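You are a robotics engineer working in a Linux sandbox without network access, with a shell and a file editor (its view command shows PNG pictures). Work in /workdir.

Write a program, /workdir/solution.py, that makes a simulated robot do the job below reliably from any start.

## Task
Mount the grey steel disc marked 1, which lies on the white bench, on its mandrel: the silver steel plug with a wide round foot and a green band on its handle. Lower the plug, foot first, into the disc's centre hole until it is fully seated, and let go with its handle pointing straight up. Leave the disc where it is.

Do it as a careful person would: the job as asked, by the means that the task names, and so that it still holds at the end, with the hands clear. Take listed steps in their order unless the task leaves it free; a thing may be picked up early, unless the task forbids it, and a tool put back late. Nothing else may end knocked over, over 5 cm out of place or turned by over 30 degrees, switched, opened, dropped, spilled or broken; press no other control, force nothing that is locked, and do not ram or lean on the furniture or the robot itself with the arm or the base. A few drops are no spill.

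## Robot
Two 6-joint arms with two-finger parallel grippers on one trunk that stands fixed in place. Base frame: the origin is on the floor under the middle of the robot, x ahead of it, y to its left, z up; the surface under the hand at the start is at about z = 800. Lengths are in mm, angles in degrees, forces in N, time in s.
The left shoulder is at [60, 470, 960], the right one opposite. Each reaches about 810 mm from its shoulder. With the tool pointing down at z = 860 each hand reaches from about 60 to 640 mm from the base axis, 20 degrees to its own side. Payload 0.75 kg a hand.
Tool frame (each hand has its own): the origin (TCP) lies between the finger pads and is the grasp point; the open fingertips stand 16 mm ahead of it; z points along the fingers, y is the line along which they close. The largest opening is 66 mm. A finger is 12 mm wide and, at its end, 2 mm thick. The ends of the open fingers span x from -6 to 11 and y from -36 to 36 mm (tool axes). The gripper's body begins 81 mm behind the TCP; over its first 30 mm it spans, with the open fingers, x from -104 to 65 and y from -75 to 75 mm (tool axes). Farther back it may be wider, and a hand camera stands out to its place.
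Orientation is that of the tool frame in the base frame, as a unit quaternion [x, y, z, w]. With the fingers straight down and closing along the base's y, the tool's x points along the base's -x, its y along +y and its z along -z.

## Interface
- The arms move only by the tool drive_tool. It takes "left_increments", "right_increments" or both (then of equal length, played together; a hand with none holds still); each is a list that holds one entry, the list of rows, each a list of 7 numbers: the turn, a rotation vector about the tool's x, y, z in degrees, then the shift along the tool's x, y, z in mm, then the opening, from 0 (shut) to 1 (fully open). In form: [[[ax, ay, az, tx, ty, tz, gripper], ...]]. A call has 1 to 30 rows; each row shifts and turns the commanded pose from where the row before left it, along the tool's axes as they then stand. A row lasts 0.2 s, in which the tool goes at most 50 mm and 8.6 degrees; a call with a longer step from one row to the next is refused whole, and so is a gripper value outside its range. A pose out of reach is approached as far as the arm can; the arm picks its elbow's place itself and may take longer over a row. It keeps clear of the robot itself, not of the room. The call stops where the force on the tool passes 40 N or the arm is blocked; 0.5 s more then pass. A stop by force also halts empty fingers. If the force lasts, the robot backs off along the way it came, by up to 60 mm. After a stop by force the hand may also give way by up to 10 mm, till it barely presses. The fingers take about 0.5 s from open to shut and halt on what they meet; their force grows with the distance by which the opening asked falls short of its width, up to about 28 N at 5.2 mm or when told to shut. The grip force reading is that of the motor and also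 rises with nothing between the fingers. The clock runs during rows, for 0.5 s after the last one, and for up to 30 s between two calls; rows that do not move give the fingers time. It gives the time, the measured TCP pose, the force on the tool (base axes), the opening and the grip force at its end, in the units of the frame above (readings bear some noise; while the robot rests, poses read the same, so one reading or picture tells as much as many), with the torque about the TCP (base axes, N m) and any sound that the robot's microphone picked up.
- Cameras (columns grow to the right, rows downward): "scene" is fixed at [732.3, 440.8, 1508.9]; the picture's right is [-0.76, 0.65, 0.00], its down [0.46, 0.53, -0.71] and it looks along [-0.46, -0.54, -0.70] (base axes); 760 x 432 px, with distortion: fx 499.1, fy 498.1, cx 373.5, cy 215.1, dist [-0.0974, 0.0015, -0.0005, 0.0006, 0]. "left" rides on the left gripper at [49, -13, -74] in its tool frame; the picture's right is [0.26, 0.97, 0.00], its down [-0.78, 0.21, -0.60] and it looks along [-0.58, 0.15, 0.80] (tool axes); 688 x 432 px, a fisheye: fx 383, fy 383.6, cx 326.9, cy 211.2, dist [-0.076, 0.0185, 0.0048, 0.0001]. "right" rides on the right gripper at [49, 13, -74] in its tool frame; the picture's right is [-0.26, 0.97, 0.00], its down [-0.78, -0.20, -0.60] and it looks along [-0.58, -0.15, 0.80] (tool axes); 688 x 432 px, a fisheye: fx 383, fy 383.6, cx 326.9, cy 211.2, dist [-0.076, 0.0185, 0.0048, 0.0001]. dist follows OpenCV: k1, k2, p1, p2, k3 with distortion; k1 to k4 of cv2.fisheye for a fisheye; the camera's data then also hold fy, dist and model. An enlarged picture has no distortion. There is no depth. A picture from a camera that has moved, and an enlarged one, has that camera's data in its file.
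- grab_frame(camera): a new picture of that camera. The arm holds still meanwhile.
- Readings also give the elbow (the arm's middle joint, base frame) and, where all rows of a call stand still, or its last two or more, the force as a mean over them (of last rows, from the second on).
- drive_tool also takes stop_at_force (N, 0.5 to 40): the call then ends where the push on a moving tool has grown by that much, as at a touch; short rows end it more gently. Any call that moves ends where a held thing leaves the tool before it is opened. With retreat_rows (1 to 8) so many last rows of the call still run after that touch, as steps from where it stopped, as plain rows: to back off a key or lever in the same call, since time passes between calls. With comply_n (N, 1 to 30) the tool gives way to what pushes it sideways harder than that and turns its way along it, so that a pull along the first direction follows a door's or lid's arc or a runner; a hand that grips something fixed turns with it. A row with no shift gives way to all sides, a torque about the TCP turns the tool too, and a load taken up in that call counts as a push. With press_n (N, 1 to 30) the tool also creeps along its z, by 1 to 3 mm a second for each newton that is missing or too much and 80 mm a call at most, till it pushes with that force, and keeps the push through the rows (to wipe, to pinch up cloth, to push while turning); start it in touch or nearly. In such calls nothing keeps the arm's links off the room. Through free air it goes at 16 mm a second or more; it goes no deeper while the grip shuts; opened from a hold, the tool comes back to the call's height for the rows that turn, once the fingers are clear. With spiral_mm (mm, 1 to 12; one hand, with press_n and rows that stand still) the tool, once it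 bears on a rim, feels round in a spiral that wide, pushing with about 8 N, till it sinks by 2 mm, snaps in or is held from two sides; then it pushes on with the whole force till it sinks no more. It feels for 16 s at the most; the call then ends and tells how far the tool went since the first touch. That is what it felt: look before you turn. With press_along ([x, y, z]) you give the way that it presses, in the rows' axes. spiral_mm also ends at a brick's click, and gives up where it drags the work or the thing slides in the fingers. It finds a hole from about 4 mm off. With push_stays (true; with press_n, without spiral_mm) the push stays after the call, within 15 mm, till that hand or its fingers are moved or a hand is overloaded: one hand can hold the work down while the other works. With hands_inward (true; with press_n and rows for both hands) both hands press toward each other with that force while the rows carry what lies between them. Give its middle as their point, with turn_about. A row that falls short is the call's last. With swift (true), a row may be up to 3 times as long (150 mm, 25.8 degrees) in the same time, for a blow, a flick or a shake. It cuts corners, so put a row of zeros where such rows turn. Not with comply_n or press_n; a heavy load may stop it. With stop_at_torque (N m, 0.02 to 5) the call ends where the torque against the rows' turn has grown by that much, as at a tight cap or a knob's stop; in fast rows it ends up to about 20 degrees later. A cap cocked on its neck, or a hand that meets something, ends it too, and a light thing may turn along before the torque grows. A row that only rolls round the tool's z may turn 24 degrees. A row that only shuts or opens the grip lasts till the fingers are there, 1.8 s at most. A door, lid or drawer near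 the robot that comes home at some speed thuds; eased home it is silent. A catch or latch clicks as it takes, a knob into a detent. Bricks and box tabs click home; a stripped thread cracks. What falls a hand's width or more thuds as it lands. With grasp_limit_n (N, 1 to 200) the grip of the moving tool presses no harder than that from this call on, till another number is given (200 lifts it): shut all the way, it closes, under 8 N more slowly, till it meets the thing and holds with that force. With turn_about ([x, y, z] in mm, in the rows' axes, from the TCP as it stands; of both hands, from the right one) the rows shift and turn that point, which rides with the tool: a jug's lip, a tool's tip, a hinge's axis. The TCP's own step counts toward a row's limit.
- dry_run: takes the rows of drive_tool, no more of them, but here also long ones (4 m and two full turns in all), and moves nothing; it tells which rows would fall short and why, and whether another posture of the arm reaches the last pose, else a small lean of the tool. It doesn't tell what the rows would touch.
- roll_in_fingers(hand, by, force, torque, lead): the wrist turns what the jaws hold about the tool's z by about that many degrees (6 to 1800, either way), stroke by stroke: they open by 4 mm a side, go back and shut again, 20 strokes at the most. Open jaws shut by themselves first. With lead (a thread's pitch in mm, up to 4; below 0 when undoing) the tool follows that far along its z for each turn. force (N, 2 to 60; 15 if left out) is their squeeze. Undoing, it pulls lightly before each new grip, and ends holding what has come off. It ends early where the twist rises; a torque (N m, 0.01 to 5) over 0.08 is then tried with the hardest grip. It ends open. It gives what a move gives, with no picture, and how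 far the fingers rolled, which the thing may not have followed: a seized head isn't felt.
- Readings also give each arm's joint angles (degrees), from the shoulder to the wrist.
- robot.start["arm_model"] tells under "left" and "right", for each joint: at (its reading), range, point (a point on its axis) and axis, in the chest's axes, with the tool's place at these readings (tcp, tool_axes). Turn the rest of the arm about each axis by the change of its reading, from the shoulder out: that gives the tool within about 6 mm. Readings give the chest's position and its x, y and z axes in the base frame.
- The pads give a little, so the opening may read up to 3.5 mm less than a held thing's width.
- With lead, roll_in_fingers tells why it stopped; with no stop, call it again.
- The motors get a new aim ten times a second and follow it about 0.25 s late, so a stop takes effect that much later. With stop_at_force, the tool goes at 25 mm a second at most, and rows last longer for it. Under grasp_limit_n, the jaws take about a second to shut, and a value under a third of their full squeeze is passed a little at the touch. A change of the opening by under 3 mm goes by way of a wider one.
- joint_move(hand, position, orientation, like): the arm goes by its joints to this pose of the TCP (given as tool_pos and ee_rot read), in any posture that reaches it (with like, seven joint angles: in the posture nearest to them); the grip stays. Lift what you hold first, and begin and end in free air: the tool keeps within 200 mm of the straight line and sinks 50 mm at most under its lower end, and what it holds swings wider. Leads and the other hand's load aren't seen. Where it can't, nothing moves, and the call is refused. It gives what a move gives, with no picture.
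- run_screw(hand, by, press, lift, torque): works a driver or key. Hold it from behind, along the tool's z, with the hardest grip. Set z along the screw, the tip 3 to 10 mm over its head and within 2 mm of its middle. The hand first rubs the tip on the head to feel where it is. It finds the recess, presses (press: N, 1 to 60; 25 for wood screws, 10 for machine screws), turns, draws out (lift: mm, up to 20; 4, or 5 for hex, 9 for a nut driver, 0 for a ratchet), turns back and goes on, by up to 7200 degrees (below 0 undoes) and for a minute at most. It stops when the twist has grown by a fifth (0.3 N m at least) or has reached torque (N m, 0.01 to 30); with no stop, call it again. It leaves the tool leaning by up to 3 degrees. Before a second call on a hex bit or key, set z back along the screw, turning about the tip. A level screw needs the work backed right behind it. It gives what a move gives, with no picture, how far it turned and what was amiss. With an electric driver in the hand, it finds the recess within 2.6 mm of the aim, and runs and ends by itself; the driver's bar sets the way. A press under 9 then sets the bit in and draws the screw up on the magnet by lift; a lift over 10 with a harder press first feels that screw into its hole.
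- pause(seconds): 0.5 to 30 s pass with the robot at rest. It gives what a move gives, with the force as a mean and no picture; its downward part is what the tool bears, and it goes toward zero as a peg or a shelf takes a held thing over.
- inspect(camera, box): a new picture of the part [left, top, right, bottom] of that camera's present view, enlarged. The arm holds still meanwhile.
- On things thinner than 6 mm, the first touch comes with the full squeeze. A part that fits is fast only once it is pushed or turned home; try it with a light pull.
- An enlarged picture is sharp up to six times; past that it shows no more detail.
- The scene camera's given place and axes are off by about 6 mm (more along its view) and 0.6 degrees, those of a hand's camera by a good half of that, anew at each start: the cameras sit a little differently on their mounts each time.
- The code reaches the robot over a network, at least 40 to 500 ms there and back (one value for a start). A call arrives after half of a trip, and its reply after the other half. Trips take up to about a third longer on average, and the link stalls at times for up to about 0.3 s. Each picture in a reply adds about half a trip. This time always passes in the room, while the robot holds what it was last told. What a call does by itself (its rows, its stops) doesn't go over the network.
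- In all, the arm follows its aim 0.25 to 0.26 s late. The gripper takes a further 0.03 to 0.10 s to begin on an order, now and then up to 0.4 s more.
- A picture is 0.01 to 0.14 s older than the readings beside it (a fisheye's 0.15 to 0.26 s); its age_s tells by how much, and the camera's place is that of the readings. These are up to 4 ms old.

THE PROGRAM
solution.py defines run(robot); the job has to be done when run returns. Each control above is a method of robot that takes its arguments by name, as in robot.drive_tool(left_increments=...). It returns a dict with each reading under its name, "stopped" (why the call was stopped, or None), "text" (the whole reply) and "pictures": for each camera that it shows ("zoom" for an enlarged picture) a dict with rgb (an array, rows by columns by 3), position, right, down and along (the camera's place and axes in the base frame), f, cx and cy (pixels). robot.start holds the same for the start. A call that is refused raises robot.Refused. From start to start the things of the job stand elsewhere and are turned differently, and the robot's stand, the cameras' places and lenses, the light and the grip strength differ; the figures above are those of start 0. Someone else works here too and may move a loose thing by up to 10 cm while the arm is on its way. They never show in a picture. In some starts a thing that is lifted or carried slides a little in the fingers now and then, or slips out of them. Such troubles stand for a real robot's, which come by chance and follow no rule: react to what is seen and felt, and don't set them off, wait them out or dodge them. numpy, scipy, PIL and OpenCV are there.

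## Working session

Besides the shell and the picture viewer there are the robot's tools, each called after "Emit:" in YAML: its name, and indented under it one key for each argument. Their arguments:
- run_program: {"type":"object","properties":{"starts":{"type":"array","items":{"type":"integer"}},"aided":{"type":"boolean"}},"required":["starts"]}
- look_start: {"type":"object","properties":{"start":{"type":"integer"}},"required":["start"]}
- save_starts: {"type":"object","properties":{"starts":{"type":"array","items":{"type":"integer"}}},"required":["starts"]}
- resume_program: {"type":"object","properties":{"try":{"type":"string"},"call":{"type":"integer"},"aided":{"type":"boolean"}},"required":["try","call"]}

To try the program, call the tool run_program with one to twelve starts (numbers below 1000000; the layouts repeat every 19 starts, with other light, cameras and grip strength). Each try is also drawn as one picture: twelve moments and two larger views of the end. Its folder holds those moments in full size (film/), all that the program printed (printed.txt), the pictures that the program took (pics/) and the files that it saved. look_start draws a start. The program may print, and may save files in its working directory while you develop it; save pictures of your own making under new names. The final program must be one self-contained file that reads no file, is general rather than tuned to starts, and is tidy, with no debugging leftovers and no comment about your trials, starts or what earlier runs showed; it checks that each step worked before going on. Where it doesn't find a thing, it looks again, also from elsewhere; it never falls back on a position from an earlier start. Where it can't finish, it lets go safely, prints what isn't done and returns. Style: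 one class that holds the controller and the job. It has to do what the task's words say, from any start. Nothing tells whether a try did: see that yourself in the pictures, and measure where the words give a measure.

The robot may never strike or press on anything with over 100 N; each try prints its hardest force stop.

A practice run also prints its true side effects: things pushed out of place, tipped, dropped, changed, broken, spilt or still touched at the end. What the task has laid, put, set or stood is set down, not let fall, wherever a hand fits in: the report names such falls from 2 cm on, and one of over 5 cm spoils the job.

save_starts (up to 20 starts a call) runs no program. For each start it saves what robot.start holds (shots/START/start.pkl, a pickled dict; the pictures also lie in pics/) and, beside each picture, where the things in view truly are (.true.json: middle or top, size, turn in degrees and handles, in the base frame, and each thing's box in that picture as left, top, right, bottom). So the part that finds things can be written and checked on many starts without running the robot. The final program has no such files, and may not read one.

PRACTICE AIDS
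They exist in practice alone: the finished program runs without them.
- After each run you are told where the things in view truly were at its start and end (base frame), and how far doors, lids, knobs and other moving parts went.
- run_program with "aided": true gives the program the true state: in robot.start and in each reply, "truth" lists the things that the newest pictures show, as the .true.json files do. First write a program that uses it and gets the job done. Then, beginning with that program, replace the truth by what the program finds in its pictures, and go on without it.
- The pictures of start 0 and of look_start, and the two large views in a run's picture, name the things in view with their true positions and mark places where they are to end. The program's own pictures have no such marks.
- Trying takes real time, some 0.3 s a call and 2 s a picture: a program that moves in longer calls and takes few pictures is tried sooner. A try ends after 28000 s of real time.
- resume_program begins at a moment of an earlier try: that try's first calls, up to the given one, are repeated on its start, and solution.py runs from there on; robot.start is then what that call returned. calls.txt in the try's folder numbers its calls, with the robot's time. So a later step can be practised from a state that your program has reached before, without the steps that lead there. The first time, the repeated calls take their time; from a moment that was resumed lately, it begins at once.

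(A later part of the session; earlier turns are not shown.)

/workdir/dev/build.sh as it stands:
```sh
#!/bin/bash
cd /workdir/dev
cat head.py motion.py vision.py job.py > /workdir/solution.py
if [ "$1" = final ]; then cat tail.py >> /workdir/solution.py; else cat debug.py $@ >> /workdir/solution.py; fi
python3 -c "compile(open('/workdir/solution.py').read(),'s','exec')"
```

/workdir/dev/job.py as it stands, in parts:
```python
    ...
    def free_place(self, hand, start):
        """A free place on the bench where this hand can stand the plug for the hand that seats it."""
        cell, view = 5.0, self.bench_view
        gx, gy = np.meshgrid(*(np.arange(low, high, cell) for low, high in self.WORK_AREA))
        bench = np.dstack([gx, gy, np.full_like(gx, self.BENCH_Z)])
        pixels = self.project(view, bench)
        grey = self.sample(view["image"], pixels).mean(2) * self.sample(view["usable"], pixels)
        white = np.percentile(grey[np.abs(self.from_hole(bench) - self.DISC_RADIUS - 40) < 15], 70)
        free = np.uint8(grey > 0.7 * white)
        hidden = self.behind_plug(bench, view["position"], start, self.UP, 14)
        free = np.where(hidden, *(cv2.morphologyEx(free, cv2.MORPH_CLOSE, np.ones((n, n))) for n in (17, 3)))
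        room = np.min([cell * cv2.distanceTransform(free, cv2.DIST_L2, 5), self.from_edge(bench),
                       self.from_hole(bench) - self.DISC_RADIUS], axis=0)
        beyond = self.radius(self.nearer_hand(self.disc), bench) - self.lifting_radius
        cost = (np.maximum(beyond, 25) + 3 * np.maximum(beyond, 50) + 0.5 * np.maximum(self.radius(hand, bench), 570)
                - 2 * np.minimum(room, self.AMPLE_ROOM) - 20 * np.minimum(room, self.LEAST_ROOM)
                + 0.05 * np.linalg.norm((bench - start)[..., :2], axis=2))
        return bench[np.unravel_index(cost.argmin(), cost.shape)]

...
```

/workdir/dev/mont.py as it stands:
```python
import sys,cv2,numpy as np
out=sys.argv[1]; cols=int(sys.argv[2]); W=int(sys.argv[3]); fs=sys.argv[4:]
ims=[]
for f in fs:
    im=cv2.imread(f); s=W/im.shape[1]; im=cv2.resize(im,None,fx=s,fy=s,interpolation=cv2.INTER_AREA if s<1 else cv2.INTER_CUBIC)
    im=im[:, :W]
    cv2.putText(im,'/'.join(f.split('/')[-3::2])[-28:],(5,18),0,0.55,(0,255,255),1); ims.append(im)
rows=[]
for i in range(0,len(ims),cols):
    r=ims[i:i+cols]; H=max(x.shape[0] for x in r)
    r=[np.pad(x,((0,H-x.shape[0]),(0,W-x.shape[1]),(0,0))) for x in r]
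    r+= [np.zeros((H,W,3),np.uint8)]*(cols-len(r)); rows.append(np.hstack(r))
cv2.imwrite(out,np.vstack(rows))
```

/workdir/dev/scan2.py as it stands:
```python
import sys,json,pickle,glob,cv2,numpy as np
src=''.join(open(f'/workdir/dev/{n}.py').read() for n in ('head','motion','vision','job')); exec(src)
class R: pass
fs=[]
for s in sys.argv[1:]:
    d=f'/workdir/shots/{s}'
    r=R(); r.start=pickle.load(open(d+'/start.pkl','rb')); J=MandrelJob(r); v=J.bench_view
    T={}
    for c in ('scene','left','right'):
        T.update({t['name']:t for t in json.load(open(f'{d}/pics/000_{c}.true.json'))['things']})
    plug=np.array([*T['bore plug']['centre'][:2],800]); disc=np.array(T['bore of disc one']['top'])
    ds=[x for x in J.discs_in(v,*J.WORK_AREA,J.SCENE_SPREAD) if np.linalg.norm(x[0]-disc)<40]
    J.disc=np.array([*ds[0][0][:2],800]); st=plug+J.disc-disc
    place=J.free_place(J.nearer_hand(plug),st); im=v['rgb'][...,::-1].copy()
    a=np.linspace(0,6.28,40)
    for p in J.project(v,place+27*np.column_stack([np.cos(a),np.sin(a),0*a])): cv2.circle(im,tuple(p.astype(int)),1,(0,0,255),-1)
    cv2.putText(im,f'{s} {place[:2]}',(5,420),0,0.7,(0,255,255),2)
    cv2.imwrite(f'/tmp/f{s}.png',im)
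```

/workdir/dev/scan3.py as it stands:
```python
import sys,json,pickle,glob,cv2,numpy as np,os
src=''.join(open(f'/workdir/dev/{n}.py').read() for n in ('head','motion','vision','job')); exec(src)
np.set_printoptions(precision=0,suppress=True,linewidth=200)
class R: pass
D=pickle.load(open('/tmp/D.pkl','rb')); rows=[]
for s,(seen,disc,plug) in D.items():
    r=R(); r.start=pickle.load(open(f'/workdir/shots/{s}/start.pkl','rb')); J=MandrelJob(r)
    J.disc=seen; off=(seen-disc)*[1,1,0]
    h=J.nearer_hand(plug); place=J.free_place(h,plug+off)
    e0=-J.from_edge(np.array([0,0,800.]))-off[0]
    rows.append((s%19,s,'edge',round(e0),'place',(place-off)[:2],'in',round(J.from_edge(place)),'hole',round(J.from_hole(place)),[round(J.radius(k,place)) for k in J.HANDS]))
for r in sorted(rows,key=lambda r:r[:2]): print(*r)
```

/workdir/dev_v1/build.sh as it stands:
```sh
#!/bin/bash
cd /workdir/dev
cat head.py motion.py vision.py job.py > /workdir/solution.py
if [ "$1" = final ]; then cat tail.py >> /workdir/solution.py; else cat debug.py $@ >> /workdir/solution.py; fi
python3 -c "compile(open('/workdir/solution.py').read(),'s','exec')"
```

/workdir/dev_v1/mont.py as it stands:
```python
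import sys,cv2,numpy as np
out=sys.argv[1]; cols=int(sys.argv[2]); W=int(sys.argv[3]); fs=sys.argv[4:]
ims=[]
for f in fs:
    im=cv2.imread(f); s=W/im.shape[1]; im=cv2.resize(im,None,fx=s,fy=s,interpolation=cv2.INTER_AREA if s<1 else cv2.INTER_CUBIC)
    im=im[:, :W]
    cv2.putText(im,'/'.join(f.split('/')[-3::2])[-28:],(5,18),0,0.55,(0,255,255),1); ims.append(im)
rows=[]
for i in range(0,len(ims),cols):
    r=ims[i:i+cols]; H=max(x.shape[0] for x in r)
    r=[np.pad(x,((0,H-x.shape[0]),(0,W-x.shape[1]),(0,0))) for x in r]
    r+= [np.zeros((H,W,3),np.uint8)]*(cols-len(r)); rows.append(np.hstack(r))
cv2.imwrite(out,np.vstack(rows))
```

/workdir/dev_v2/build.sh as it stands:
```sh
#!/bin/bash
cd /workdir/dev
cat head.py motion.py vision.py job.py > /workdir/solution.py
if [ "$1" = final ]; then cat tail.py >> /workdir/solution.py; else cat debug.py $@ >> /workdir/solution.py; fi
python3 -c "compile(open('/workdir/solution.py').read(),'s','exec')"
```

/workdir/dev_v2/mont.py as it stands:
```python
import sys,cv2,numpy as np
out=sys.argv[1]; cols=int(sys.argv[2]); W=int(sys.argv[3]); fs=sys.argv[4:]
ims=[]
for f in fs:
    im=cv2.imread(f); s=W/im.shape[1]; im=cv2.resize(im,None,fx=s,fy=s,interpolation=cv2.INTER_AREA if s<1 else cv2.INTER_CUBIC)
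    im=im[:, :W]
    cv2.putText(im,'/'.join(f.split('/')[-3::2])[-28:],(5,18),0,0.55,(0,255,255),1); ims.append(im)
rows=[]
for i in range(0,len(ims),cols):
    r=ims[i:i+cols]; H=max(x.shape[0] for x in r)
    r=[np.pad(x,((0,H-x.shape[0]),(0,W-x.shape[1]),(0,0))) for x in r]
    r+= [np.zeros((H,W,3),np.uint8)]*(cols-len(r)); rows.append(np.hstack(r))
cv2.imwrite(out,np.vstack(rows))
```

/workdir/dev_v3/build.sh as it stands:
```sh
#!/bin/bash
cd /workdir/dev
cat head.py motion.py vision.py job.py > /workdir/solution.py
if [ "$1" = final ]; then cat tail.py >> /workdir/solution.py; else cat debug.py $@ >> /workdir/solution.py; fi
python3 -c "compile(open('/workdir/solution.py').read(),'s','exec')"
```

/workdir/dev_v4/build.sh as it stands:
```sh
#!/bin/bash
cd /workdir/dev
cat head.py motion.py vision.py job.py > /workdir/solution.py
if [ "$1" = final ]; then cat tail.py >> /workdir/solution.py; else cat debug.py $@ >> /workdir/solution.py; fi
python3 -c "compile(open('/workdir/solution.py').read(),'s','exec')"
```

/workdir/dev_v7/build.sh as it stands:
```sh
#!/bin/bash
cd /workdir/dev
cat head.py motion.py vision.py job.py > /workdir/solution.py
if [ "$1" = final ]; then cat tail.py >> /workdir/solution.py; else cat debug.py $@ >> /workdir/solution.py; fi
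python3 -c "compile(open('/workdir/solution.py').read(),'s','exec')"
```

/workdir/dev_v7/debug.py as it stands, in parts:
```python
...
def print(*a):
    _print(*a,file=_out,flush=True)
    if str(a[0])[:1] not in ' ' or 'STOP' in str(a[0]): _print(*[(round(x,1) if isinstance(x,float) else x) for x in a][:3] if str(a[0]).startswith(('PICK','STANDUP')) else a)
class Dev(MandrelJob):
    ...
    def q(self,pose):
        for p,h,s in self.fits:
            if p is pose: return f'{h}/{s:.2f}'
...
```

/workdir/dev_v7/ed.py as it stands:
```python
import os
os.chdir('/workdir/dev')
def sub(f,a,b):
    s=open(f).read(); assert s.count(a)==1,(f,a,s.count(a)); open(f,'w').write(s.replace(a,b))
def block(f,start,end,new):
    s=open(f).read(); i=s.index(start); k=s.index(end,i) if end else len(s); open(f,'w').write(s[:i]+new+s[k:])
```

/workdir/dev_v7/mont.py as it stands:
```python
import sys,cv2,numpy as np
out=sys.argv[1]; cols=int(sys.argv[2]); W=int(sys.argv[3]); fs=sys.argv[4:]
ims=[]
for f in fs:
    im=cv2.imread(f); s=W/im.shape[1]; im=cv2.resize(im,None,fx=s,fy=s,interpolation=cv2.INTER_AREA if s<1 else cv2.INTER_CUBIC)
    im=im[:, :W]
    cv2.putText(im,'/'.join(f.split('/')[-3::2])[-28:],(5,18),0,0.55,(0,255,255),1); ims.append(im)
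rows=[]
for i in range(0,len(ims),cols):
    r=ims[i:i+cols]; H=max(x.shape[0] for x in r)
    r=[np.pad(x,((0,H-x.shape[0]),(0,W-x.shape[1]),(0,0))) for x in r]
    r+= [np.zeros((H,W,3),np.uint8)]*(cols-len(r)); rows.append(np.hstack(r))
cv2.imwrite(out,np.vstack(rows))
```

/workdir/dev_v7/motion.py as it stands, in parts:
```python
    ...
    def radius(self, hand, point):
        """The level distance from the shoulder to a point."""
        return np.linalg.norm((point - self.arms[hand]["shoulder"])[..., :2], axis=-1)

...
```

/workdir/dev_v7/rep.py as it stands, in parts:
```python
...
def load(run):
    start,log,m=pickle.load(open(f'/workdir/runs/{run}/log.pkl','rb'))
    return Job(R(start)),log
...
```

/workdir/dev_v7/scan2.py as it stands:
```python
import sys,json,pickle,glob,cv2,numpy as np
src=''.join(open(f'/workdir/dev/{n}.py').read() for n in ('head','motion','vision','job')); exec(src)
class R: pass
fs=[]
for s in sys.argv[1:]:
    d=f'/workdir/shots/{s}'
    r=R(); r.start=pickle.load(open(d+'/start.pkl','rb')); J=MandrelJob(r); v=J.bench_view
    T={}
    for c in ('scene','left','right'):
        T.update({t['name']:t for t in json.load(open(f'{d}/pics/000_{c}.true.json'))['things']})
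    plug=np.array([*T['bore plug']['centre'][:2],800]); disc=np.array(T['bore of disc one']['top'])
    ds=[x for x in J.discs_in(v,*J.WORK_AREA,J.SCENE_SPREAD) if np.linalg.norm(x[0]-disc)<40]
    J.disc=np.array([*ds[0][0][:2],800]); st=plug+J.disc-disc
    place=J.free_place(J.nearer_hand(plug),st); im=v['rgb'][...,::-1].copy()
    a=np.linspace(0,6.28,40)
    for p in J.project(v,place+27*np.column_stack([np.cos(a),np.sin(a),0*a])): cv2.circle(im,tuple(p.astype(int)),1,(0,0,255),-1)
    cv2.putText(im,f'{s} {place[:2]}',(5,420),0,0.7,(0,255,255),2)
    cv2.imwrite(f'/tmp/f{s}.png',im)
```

```bash
cd /workdir && python3 dev/scan2.py 575 556 511 516 558 530 && python3 dev/mont.py /tmp/m.png 2 760 /tmp/f575.png /tmp/f556.png /tmp/f511.png /tmp/f516.png /tmp/f558.png /tmp/f530.png; python3 - <<'EOF'
import pickle,numpy as np
np.set_printoptions(precision=0,suppress=True)
D=pickle.load(open('/tmp/D.pkl','rb'))
for s in range(19):
    a,d,p=D[s]; 
    r=lambda q:[round(np.hypot(q[0]-60,q[1]-y)) for y in (470,-470)]
    print(s,d[:2],r(d),p[:2],r(p))
for s in (518,537,556,575,594): print(s,D[s])
EOF
```

```text
0 [467. 187.] [496, 773] [528. -78.] [721, 610]
1 [452. 293.] [430, 858] [407.  35.] [556, 613]
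2 [558. 245.] [546, 871] [387.   9.] [565, 580]
3 [423. 244.] [428, 801] [452. -60.] [659, 567]
4 [521. 309.] [488, 905] [ 445. -142.] [723, 506]
5 [461.  95.] [549, 693] [595. -98.] [780, 652]
6 [394. 197.] [431, 746] [581.   5.] [698, 705]
7 [395. 137.] [472, 693] [ 577. -106.] [774, 632]
8 [422. 164.] [474, 730] [411.  -5.] [591, 583]
9 [529. 136.] [576, 766] [501. -97.] [718, 578]
10 [509.  85.] [591, 714] [ 479. -217.] [805, 489]
11 [497. 179.] [525, 782] [ 560. -102.] [760, 621]
12 [414. 180.] [458, 740] [360. -47.] [598, 519]
13 [427. 159.] [481, 728] [420. -52.] [634, 552]
14 [442. 212.] [461, 782] [ 517. -186.] [799, 538]
15 [465. 289.] [444, 860] [581.  50.] [669, 736]
16 [523. 125.] [577, 754] [ 530. -115.] [750, 589]
17 [382. 134.] [465, 684] [486. -51.] [673, 598]
18 [460. 173.] [498, 757] [543. -42.] [704, 645]
518 (array([478., 102., 800.]), array([461.,  95., 800.]), array([595., -98., 800.]))
537 (array([467.,  94., 800.]), array([461.,  95., 800.]), array([595., -98., 800.]))
556 (array([452., 103., 800.]), array([461.,  95., 800.]), array([595., -98., 800.]))
575 (array([467.,  82., 800.]), array([461.,  95., 800.]), array([595., -98., 800.]))
594 (array([458.,  96., 800.]), array([461.,  95., 800.]), array([595., -98., 800.]))
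```

View /tmp/m.png

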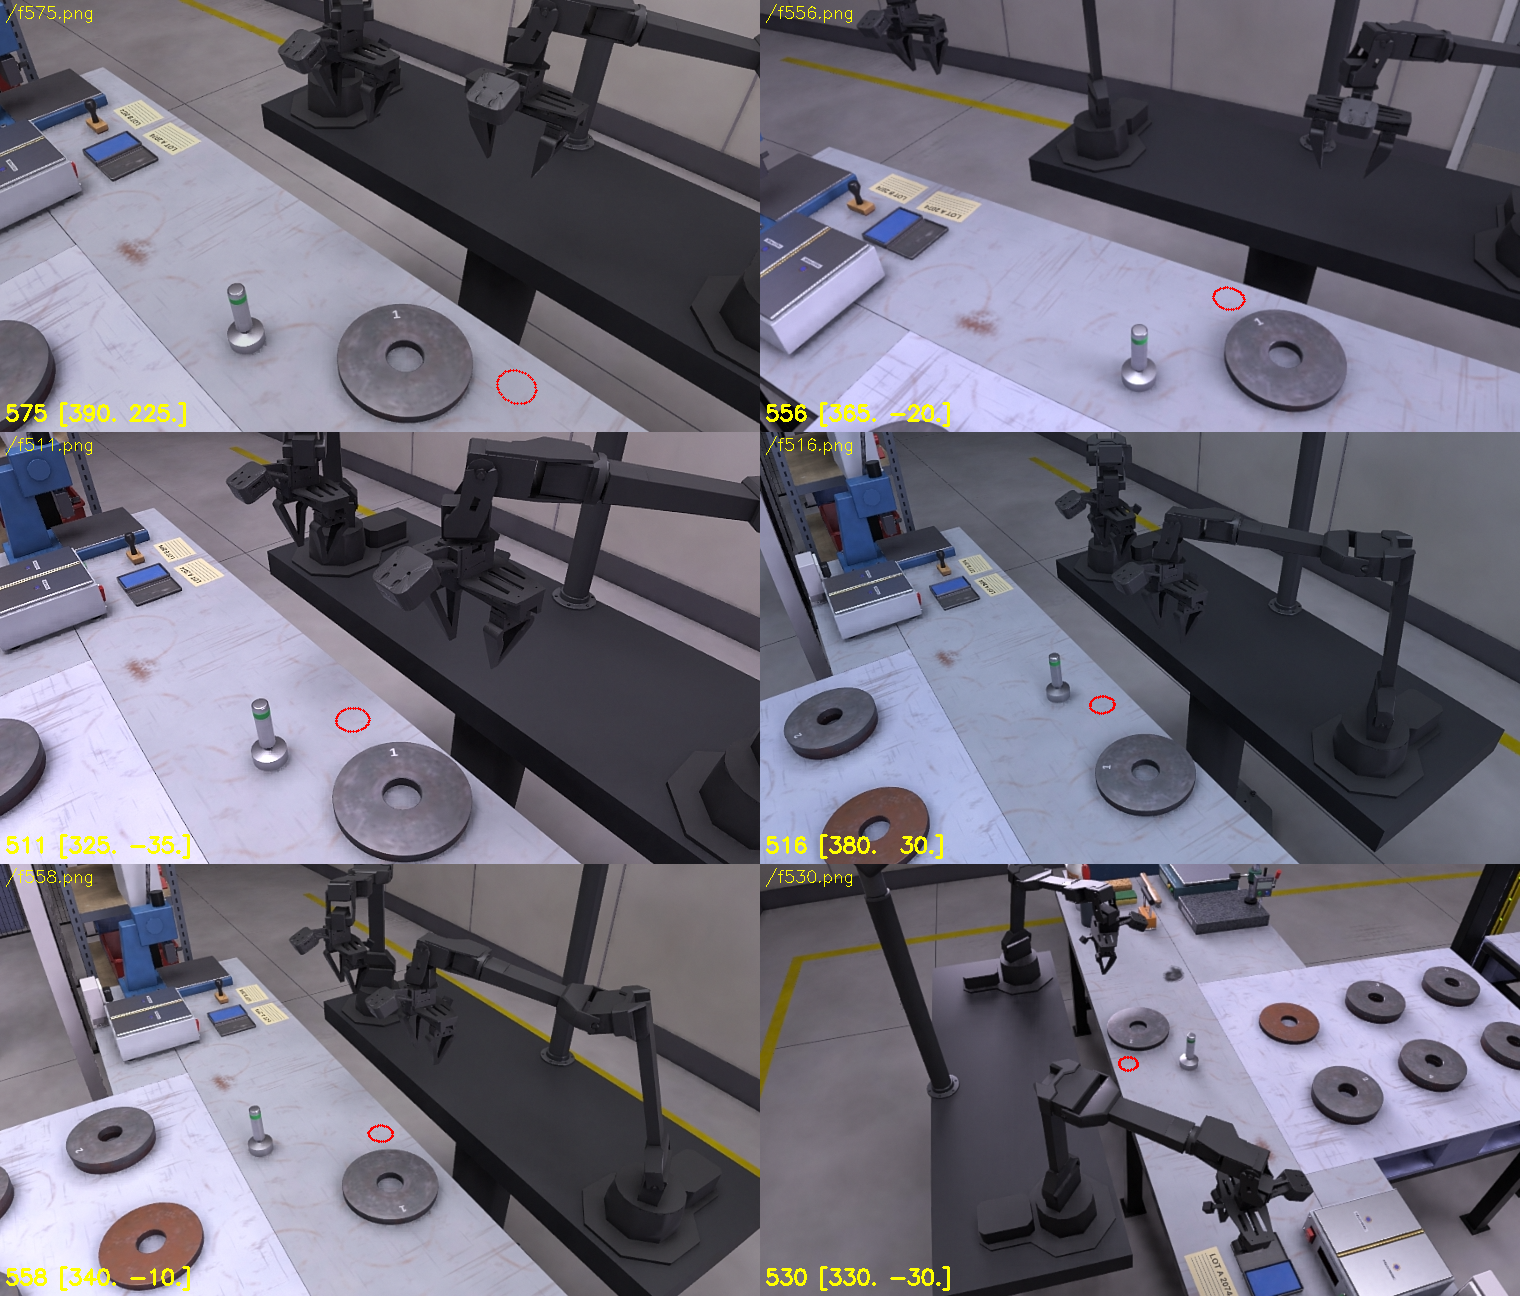

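```bash
cd /workdir && cat > /tmp/e2.py <<'EOF'
import sys; sys.path.insert(0,'/workdir/dev')
from ed import *
sub('job.py','''        cost = (np.maximum(beyond, 25) + 3 * np.maximum(beyond, 50) + 0.5 * np.maximum(self.radius(hand, bench), 570)
                - 2 * np.minimum(room, self.AMPLE_ROOM) - 20 * np.minimum(room, self.LEAST_ROOM)
''','''        reach = self.radius(hand, bench)
        cost = (np.maximum(beyond, 25) + 3 * np.maximum(beyond, 50)
                + 0.5 * np.maximum(reach, 570) + 4 * np.maximum(reach, 680)
                - 2 * np.minimum(room, self.AMPLE_ROOM) - 20 * np.minimum(room, self.LEAST_ROOM)
''')
EOF
python3 /tmp/e2.py && python3 dev/scan3.py | awk '$1==5||$1==15||$1==7||$1==17' && dev/build.sh
```

```text
5 5 edge 321 place [367. -16.] in 46 hole 146 [587, 545]
5 518 edge 315 place [363. -17.] in 48 hole 149 [577, 560]
5 537 edge 315 place [359.  -9.] in 44 hole 145 [569, 552]
5 556 edge 327 place [374. -28.] in 47 hole 151 [577, 544]
5 575 edge 321 place [369. -27.] in 49 hole 153 [599, 533]
5 594 edge 323 place [368. -26.] in 46 hole 152 [581, 540]
7 7 edge 271 place [351. -24.] in 80 hole 167 [541, 558]
7 501 edge 275 place [341. -21.] in 66 hole 167 [564, 530]
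7 520 edge 281 place [348. -28.] in 67 hole 171 [566, 523]
7 539 edge 277 place [340. -18.] in 63 hole 164 [564, 530]
7 558 edge 277 place [331.  -8.] in 54 hole 158 [556, 538]
7 577 edge 269 place [325. -15.] in 56 hole 168 [566, 514]
7 596 edge 277 place [324.   6.] in 47 hole 149 [546, 529]
15 15 edge 325 place [475. 118.] in 150 hole 172 [543, 721]
15 509 edge 321 place [495. 124.] in 176 hole 168 [544, 735]
15 528 edge 323 place [484. 122.] in 162 hole 168 [543, 728]
15 547 edge 319 place [475. 121.] in 156 hole 168 [542, 714]
15 566 edge 321 place [479. 110.] in 158 hole 179 [545, 704]
15 585 edge 315 place [471. 102.] in 155 hole 187 [545, 703]
17 17 edge 266 place [335. -24.] in 68 hole 165 [562, 527]
17 511 edge 272 place [341. -33.] in 69 hole 172 [570, 509]
17 530 edge 268 place [316. -10.] in 48 hole 158 [568, 516]
17 549 edge 268 place [336. -24.] in 69 hole 164 [567, 533]
17 568 edge 274 place [336. -31.] in 62 hole 172 [558, 532]
17 587 edge 278 place [343. -21.] in 65 hole 160 [566, 523]
```

```bash
cd /workdir && dev/build.sh && tail -5 solution.py && ls runs | tail -3
```

```text
        super().grip(hand,o,*a,**k); print(f' c{self.ncall} grip',hand,o,self.now[hand+'_width'],self.now[hand+'_finger_force'],self.pose(hand)[0],'twist',Rotation.from_matrix(self.twist[hand]).as_rotvec(degrees=True),round(self.rise[hand],1))
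def run(robot):
    job=Dev(robot)
    try: job.run()
    finally: pickle.dump((robot.start,job.log,job.moves),open('log.pkl','wb'))
031_start424
031_start426
031_start428
```

Emit:
run_program:
  starts: [412,511,516,558,575,547,586,597,589,521,595,530]
  aided: true

```text
start 412: the program ran to its end; ended at 101 s after 72 calls; force stops 0; side effects: none; picture: runs/037_start412/film.png
truly, at the start (base frame, mm): bore plug middle [420.0, -52.0, 857.0], turned -102.0 degrees; bore of disc one top [427.0, 159.0, 800.0], turned 84.0 degrees; steel disc middle [427.0, 159.0, 809.0], turned 117.0 degrees
truly, at the end (base frame, mm): bore plug middle [427.0, 159.0, 857.0], turned -75.0 degrees; bore of disc one top [427.0, 159.0, 800.0], turned 84.0 degrees; steel disc middle [427.0, 159.0, 809.0], turned 117.0 degrees; lot card middle [330.0, -680.0, 800.0]; ink pad middle [450.0, -690.0, 808.0], turned 0.0 degrees; demagnetiser switch middle [559.0, -661.0, 839.0], turned to 8.0 degrees (shut 8.0, open -8.0)
truly, parts that move: demagnetiser switch turns from 8 (shut) to -8 (open) degrees: 8 at the start, 8 to 8 on the way, 8 at the end
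PICK right 27.6
HANDOVER
PICK left 26.3
SEAT
Trouble: the plug has slid in the fingers.
PICK left 41.2
SEAT
The foot is 0.7 mm above the bottom, 0.5 mm off centre, leaning 0.3 degrees.
Done: the plug is seated in the disc marked 1.

start 511: the program ran to its end; ended at 93 s after 61 calls; force stops 0; side effects: none; picture: runs/037_start511/film.png
truly, at the start (base frame, mm): bore plug middle [486.0, -51.0, 857.0], turned 73.0 degrees; bore of disc one top [382.0, 134.0, 800.0], turned 116.0 degrees; steel disc middle [382.0, 134.0, 809.0], turned 149.0 degrees
truly, at the end (base frame, mm): bore plug middle [382.0, 134.0, 857.0], turned 105.0 degrees; bore of disc one top [382.0, 134.0, 800.0], turned 116.0 degrees; steel disc middle [382.0, 134.0, 809.0], turned 149.0 degrees; lot card middle [330.0, -680.0, 800.0]; ink pad middle [450.0, -690.0, 808.0], turned 0.0 degrees; demagnetiser switch middle [559.0, -661.0, 839.0], turned to 8.0 degrees (shut 8.0, open -8.0)
truly, parts that move: demagnetiser switch turns from 8 (shut) to -8 (open) degrees: 8 at the start, 8 to 8 on the way, 8 at the end
PICK right 20
HANDOVER
PICK left 40.0
SEAT
The foot is 0.6 mm above the bottom, 0.7 mm off centre, leaning 0.4 degrees.
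Done: the plug is seated in the disc marked 1.

start 516: the program ran to its end; ended at 137 s after 84 calls; force stops 0; side effects: none; picture: runs/037_start516/film.png
truly, at the start (base frame, mm): bore plug middle [452.0, -60.0, 857.0], turned -46.0 degrees; bore of disc one top [423.0, 244.0, 800.0], turned -162.0 degrees; steel disc middle [423.0, 244.0, 809.0], turned -129.0 degrees
truly, at the end (base frame, mm): bore plug middle [423.0, 244.0, 857.0], turned -3.0 degrees; bore of disc one top [423.0, 244.0, 800.0], turned -162.0 degrees; steel disc middle [423.0, 244.0, 809.0], turned -129.0 degrees; lot card middle [380.0, -630.0, 800.0]; ink pad middle [500.0, -640.0, 808.0], turned 0.0 degrees; demagnetiser switch middle [610.0, -611.0, 839.0], turned to 8.0 degrees (shut 8.0, open -8.0)
truly, parts that move: demagnetiser switch turns from 8 (shut) to -8 (open) degrees: 8 at the start, 8 to 8 on the way, 8 at the end
PICK right 20
HANDOVER
PICK left 26.9
SEAT
Trouble: the plug has slid in the fingers.
PICK left 30.6
SEAT
Trouble: the plug has slid in the fingers.
PICK left 28.6
SEAT
The foot is 0.6 mm above the bottom, 0.7 mm off centre, leaning 0.4 degrees.
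Done: the plug is seated in the disc marked 1.

start 558: the program ran to its end; ended at 97 s after 60 calls; force stops 0; side effects: none; picture: runs/037_start558/film.png
truly, at the start (base frame, mm): bore plug middle [577.0, -106.0, 857.0], turned -52.0 degrees; bore of disc one top [395.0, 137.0, 800.0], turned -46.0 degrees; steel disc middle [395.0, 137.0, 809.0], turned -13.0 degrees
truly, at the end (base frame, mm): bore plug middle [395.0, 137.0, 857.0], turned -11.0 degrees; bore of disc one top [395.0, 137.0, 800.0], turned -46.0 degrees; steel disc middle [395.0, 137.0, 809.0], turned -13.0 degrees; lot card middle [330.0, -680.0, 800.0]; ink pad middle [450.0, -690.0, 808.0], turned 0.0 degrees; demagnetiser switch middle [560.0, -661.0, 839.0], turned to 8.0 degrees (shut 8.0, open -8.0)
truly, parts that move: demagnetiser switch turns from 8 (shut) to -8 (open) degrees: 8 at the start, 8 to 8 on the way, 8 at the end
PICK right 35
HANDOVER
PICK left 32.6
SEAT
The foot is 0.8 mm above the bottom, 0.5 mm off centre, leaning 0.0 degrees.
Done: the plug is seated in the disc marked 1.

start 575: the program ran to its end; ended at 141 s after 84 calls; force stops 1, the hardest at 40 N; side effects: none; picture: runs/037_start575/film.png
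truly, at the start (base frame, mm): bore plug middle [595.0, -98.0, 857.0], turned 98.0 degrees; bore of disc one top [461.0, 95.0, 800.0], turned 108.0 degrees; steel disc middle [461.0, 95.0, 809.0], turned 142.0 degrees
truly, at the end (base frame, mm): bore plug middle [461.0, 95.0, 857.0], turned 138.0 degrees; bore of disc one top [461.0, 95.0, 800.0], turned 108.0 degrees; lot card middle [380.0, -680.0, 800.0]; steel disc middle [461.0, 95.0, 809.0], turned 141.0 degrees
PICK right 40
HANDOVER
PICK left 42.0
SEAT
Trouble: the arm does not lift the plug here.
HANDOVER
   STOP drive_tool stopped in row 3 (left hand): the force on the tool passed its limit at 40 N (the readings [[-11.5, 18.4, -3.6], [2.7, -1.3, 3.0]] bore=[364.0, -31.0, 858.0]/0 stee=[461.0, 95.0, 809.0]/0
Trouble: stopped in row 3 (left hand): the force on the tool passed its limit at 40 N (the readings are from after the stop); the commanded pose is now the measured one.
HANDOVER
PICK left 42.0
SEAT
The foot is 0.5 mm above the bottom, 0.5 mm off centre, leaning 0.3 degrees.
Done: the plug is seated in the disc marked 1.

start 547: the program ran to its end; ended at 93 s after 57 calls; force stops 0; side effects: none; picture: runs/037_start547/film.png
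truly, at the start (base frame, mm): bore plug middle [581.0, 50.0, 857.0], turned -100.0 degrees; bore of disc one top [465.0, 289.0, 800.0], turned -19.0 degrees; steel disc middle [465.0, 289.0, 809.0], turned 14.0 degrees
truly, at the end (base frame, mm): bore plug middle [465.0, 289.0, 857.0], turned -81.0 degrees; bore of disc one top [465.0, 289.0, 800.0], turned -19.0 degrees; steel disc middle [465.0, 289.0, 809.0], turned 14.0 degrees; lot card middle [380.0, -630.0, 800.0]; ink pad middle [500.0, -640.0, 808.0], turned 0.0 degrees; demagnetiser switch middle [609.0, -611.0, 839.0], turned to 8.0 degrees (shut 8.0, open -8.0)
truly, parts that move: demagnetiser switch turns from 8 (shut) to -8 (open) degrees: 8 at the start, 8 to 8 on the way, 8 at the end
PICK left 45
HANDOVER
PICK left 26.1
SEAT
The foot is 1.0 mm above the bottom, 1.0 mm off centre, leaning 0.4 degrees.
Done: the plug is seated in the disc marked 1.

start 586: the program ran to its end; ended at 98 s after 57 calls; force stops 0; side effects: none; picture: runs/037_start586/film.png
truly, at the start (base frame, mm): bore plug middle [530.0, -115.0, 857.0], turned -106.0 degrees; bore of disc one top [523.0, 125.0, 800.0], turned -53.0 degrees; lot card middle [330.0, -790.0, 801.0]; rubber stamp middle [430.0, -800.0, 837.0], turned -90.0 degrees; lot card middle [330.0, -630.0, 800.0]; ink pad middle [450.0, -640.0, 808.0], turned 0.0 degrees; demagnetiser start key middle [559.0, -764.0, 840.0], slid to -0.0 (shut 0.0, open 4.0); lot letter wheel middle [503.0, -1000.0, 926.0], turned to -60.0 degrees (shut -60.0, open 60.0); demagnetiser switch middle [559.0, -611.0, 839.0], turned to 8.0 degrees (shut 8.0, open -8.0); press ram middle [532.0, -1000.0, 956.0], slid to 0.0 (shut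 0.0, open 45.0); steel disc middle [523.0, 125.0, 809.0], turned -19.0 degrees; press lever middle [533.0, -1058.0, 1189.0], turned to -0.0 degrees (shut 0.0, open 100.0); demagnetiser middle [675.0, -696.0, 845.0], turned -90.0 degrees
truly, at the end (base frame, mm): bore plug middle [523.0, 125.0, 857.0], turned -64.0 degrees; bore of disc one top [523.0, 125.0, 800.0], turned -53.0 degrees; lot card middle [330.0, -630.0, 800.0]; ink pad middle [450.0, -640.0, 808.0], turned 0.0 degrees; demagnetiser switch middle [559.0, -611.0, 839.0], turned to 8.0 degrees (shut 8.0, open -8.0); steel disc middle [523.0, 125.0, 809.0], turned -19.0 degrees
truly, parts that move: demagnetiser start key slides from 0 (shut) to 4 (open) mm: -0 at the start, -0 to -0 on the way, -0 at the end; lot letter wheel turns from -60 (shut) to 60 (open) degrees: -60 at the start, -60 to -60 on the way, -60 at the end; demagnetiser switch turns from 8 (shut) to -8 (open) degrees: 8 at the start, 8 to 8 on the way, 8 at the end; press ram slides from 0 (shut) to 45 (open) mm: 0 at the start, 0 to 0 on the way, 0 at the end; press lever turns from 0 (shut) to 100 (open) degrees: -0 at the start, -0 to -0 on the way, -0 at the end
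PICK right 20
HANDOVER
PICK left 40.8
SEAT
The foot is 0.3 mm above the bottom, 0.2 mm off centre, leaning 0.1 degrees.
Done: the plug is seated in the disc marked 1.

start 597: the program ran to its end; ended at 97 s after 70 calls; force stops 0; side effects: none; picture: runs/037_start597/film.png
truly, at the start (base frame, mm): bore plug middle [411.0, -5.0, 857.0], turned -50.0 degrees; bore of disc one top [422.0, 164.0, 800.0], turned 41.0 degrees; steel disc middle [422.0, 164.0, 809.0], turned 74.0 degrees
truly, at the end (base frame, mm): bore plug middle [422.0, 164.0, 857.0], turned -28.0 degrees; bore of disc one top [422.0, 164.0, 800.0], turned 41.0 degrees; steel disc middle [422.0, 164.0, 809.0], turned 74.0 degrees; lot card middle [330.0, -630.0, 800.0]; ink pad middle [450.0, -640.0, 808.0], turned 0.0 degrees; demagnetiser switch middle [559.0, -611.0, 839.0], turned to 8.0 degrees (shut 8.0, open -8.0)
truly, parts that move: demagnetiser switch turns from 8 (shut) to -8 (open) degrees: 8 at the start, 8 to 8 on the way, 8 at the end
PICK right 20
HANDOVER
PICK left 26.4
SEAT
The foot is 1.5 mm above the bottom, 1.3 mm off centre, leaning 0.1 degrees.
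Done: the plug is seated in the disc marked 1.

start 589: the program ran to its end; ended at 103 s after 75 calls; force stops 0; side effects: none; picture: runs/037_start589/film.png
truly, at the start (base frame, mm): bore plug middle [528.0, -78.0, 857.0], turned -118.0 degrees; bore of disc one top [467.0, 187.0, 800.0], turned 102.0 degrees; lot card middle [330.0, -680.0, 800.0]; ink pad middle [450.0, -690.0, 808.0], turned 0.0 degrees; lot card middle [330.0, -840.0, 801.0]; rubber stamp middle [430.0, -850.0, 837.0], turned -90.0 degrees; steel disc middle [467.0, 187.0, 809.0], turned 135.0 degrees; demagnetiser switch middle [560.0, -661.0, 839.0], turned to 8.0 degrees (shut 8.0, open -8.0); demagnetiser start key middle [559.0, -814.0, 840.0], slid to -0.0 (shut 0.0, open 4.0); press ram middle [532.0, -1050.0, 956.0], slid to 0.0 (shut 0.0, open 45.0); demagnetiser middle [675.0, -746.0, 845.0], turned -90.0 degrees
truly, at the end (base frame, mm): bore plug middle [467.0, 187.0, 857.0], turned -73.0 degrees; bore of disc one top [467.0, 187.0, 800.0], turned 102.0 degrees; steel disc middle [467.0, 187.0, 809.0], turned 135.0 degrees; lot card middle [330.0, -680.0, 800.0]; ink pad middle [450.0, -690.0, 808.0], turned 0.0 degrees; demagnetiser switch middle [560.0, -661.0, 839.0], turned to 8.0 degrees (shut 8.0, open -8.0)
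truly, parts that move: demagnetiser switch turns from 8 (shut) to -8 (open) degrees: 8 at the start, 8 to 8 on the way, 8 at the end; demagnetiser start key slides from 0 (shut) to 4 (open) mm: -0 at the start, -0 to -0 on the way, -0 at the end; press ram slides from 0 (shut) to 45 (open) mm: 0 at the start, 0 to 0 on the way, 0 at the end
PICK right 25
HANDOVER
PICK left 24.0
SEAT
Trouble: the plug has slid in the fingers.
PICK left 20.0
SEAT
The foot is 0.8 mm above the bottom, 0.6 mm off centre, leaning 0.3 degrees.
Done: the plug is seated in the disc marked 1.

start 521: the program ran to its end; ended at 91 s after 56 calls; force stops 0; side effects: none; picture: runs/037_start521/film.png
truly, at the start (base frame, mm): bore plug middle [411.0, -5.0, 857.0], turned -50.0 degrees; bore of disc one top [422.0, 164.0, 800.0], turned 41.0 degrees; steel disc middle [422.0, 164.0, 809.0], turned 74.0 degrees
truly, at the end (base frame, mm): bore plug middle [422.0, 164.0, 857.0], turned -29.0 degrees; bore of disc one top [422.0, 164.0, 800.0], turned 41.0 degrees; lot card middle [330.0, -630.0, 800.0]; steel disc middle [422.0, 164.0, 809.0], turned 74.0 degrees; ink pad middle [450.0, -640.0, 808.0], turned 0.0 degrees; demagnetiser switch middle [559.0, -611.0, 839.0], turned to 8.0 degrees (shut 8.0, open -8.0)
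truly, parts that move: demagnetiser switch turns from 8 (shut) to -8 (open) degrees: 8 at the start, 8 to 8 on the way, 8 at the end
PICK right 20
HANDOVER
PICK left 23.6
SEAT
The foot is 0.7 mm above the bottom, 0.6 mm off centre, leaning 0.2 degrees.
Done: the plug is seated in the disc marked 1.

start 595: the program ran to its end; ended at 95 s after 61 calls; force stops 0; side effects: none; picture: runs/037_start595/film.png
truly, at the start (base frame, mm): bore plug middle [581.0, 5.0, 857.0], turned -21.0 degrees; bore of disc one top [394.0, 197.0, 800.0], turned 103.0 degrees; lot card middle [330.0, -630.0, 800.0]; ink pad middle [450.0, -640.0, 808.0], turned 0.0 degrees; rubber stamp middle [430.0, -800.0, 837.0], turned -90.0 degrees; lot card middle [330.0, -790.0, 801.0]; demagnetiser switch middle [559.0, -611.0, 839.0], turned to 8.0 degrees (shut 8.0, open -8.0); demagnetiser start key middle [559.0, -764.0, 840.0], slid to -0.0 (shut 0.0, open 4.0); steel disc middle [394.0, 197.0, 809.0], turned 136.0 degrees; demagnetiser middle [675.0, -696.0, 845.0], turned -90.0 degrees; press ram middle [532.0, -1000.0, 956.0], slid to 0.0 (shut 0.0, open 45.0)
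truly, at the end (base frame, mm): bore plug middle [394.0, 197.0, 857.0], turned -26.0 degrees; bore of disc one top [394.0, 197.0, 800.0], turned 103.0 degrees; steel disc middle [394.0, 197.0, 809.0], turned 136.0 degrees; lot card middle [330.0, -630.0, 800.0]; ink pad middle [450.0, -640.0, 808.0], turned 0.0 degrees; demagnetiser switch middle [559.0, -611.0, 839.0], turned to 8.0 degrees (shut 8.0, open -8.0)
truly, parts that move: demagnetiser switch turns from 8 (shut) to -8 (open) degrees: 8 at the start, 8 to 8 on the way, 8 at the end; demagnetiser start key slides from 0 (shut) to 4 (open) mm: -0 at the start, -0 to -0 on the way, -0 at the end; press ram slides from 0 (shut) to 45 (open) mm: 0 at the start, 0 to 0 on the way, 0 at the end
PICK left 50
HANDOVER
PICK left 27.5
SEAT
The foot is 1.5 mm above the bottom, 1.4 mm off centre, leaning 0.2 degrees.
Done: the plug is seated in the disc marked 1.

start 530: the program ran to its end; ended at 141 s after 71 calls; force stops 0; side effects: none; picture: runs/037_start530/film.png
truly, at the start (base frame, mm): bore plug middle [486.0, -51.0, 857.0], turned 73.0 degrees; bore of disc one top [382.0, 134.0, 800.0], turned 116.0 degrees; lot card middle [330.0, -680.0, 800.0]; ink pad middle [450.0, -690.0, 808.0], turned 0.0 degrees; lot card middle [330.0, -840.0, 801.0]; rubber stamp middle [430.0, -850.0, 837.0], turned -90.0 degrees; steel disc middle [382.0, 134.0, 809.0], turned 149.0 degrees; demagnetiser switch middle [560.0, -661.0, 839.0], turned to 8.0 degrees (shut 8.0, open -8.0); demagnetiser start key middle [559.0, -814.0, 840.0], slid to -0.0 (shut 0.0, open 4.0); lot letter wheel middle [504.0, -1050.0, 926.0], turned to -60.0 degrees (shut -60.0, open 60.0); demagnetiser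 middle [675.0, -746.0, 845.0], turned -90.0 degrees; press ram middle [532.0, -1050.0, 956.0], slid to 0.0 (shut 0.0, open 45.0)
truly, at the end (base frame, mm): bore plug middle [382.0, 134.0, 857.0], turned 103.0 degrees; bore of disc one top [382.0, 134.0, 800.0], turned 116.0 degrees; steel disc middle [382.0, 134.0, 809.0], turned 149.0 degrees; lot card middle [330.0, -680.0, 800.0]; demagnetiser switch middle [560.0, -661.0, 839.0], turned to 8.0 degrees (shut 8.0, open -8.0); ink pad middle [450.0, -690.0, 808.0], turned 0.0 degrees
truly, parts that move: demagnetiser switch turns from 8 (shut) to -8 (open) degrees: 8 at the start, 8 to 8 on the way, 8 at the end; demagnetiser start key slides from 0 (shut) to 4 (open) mm: -0 at the start, -0 to -0 on the way, -0 at the end; lot letter wheel turns from -60 (shut) to 60 (open) degrees: -60 at the start, -60 to -60 on the way, -60 at the end; press ram slides from 0 (shut) to 45 (open) mm: 0 at the start, 0 to 0 on the way, 0 at the end
PICK right 20
HANDOVER
PICK left 39.1
SEAT
The foot is 0.7 mm above the bottom, 0.7 mm off centre, leaning 0.4 degrees.
Done: the plug is seated in the disc marked 1.
```

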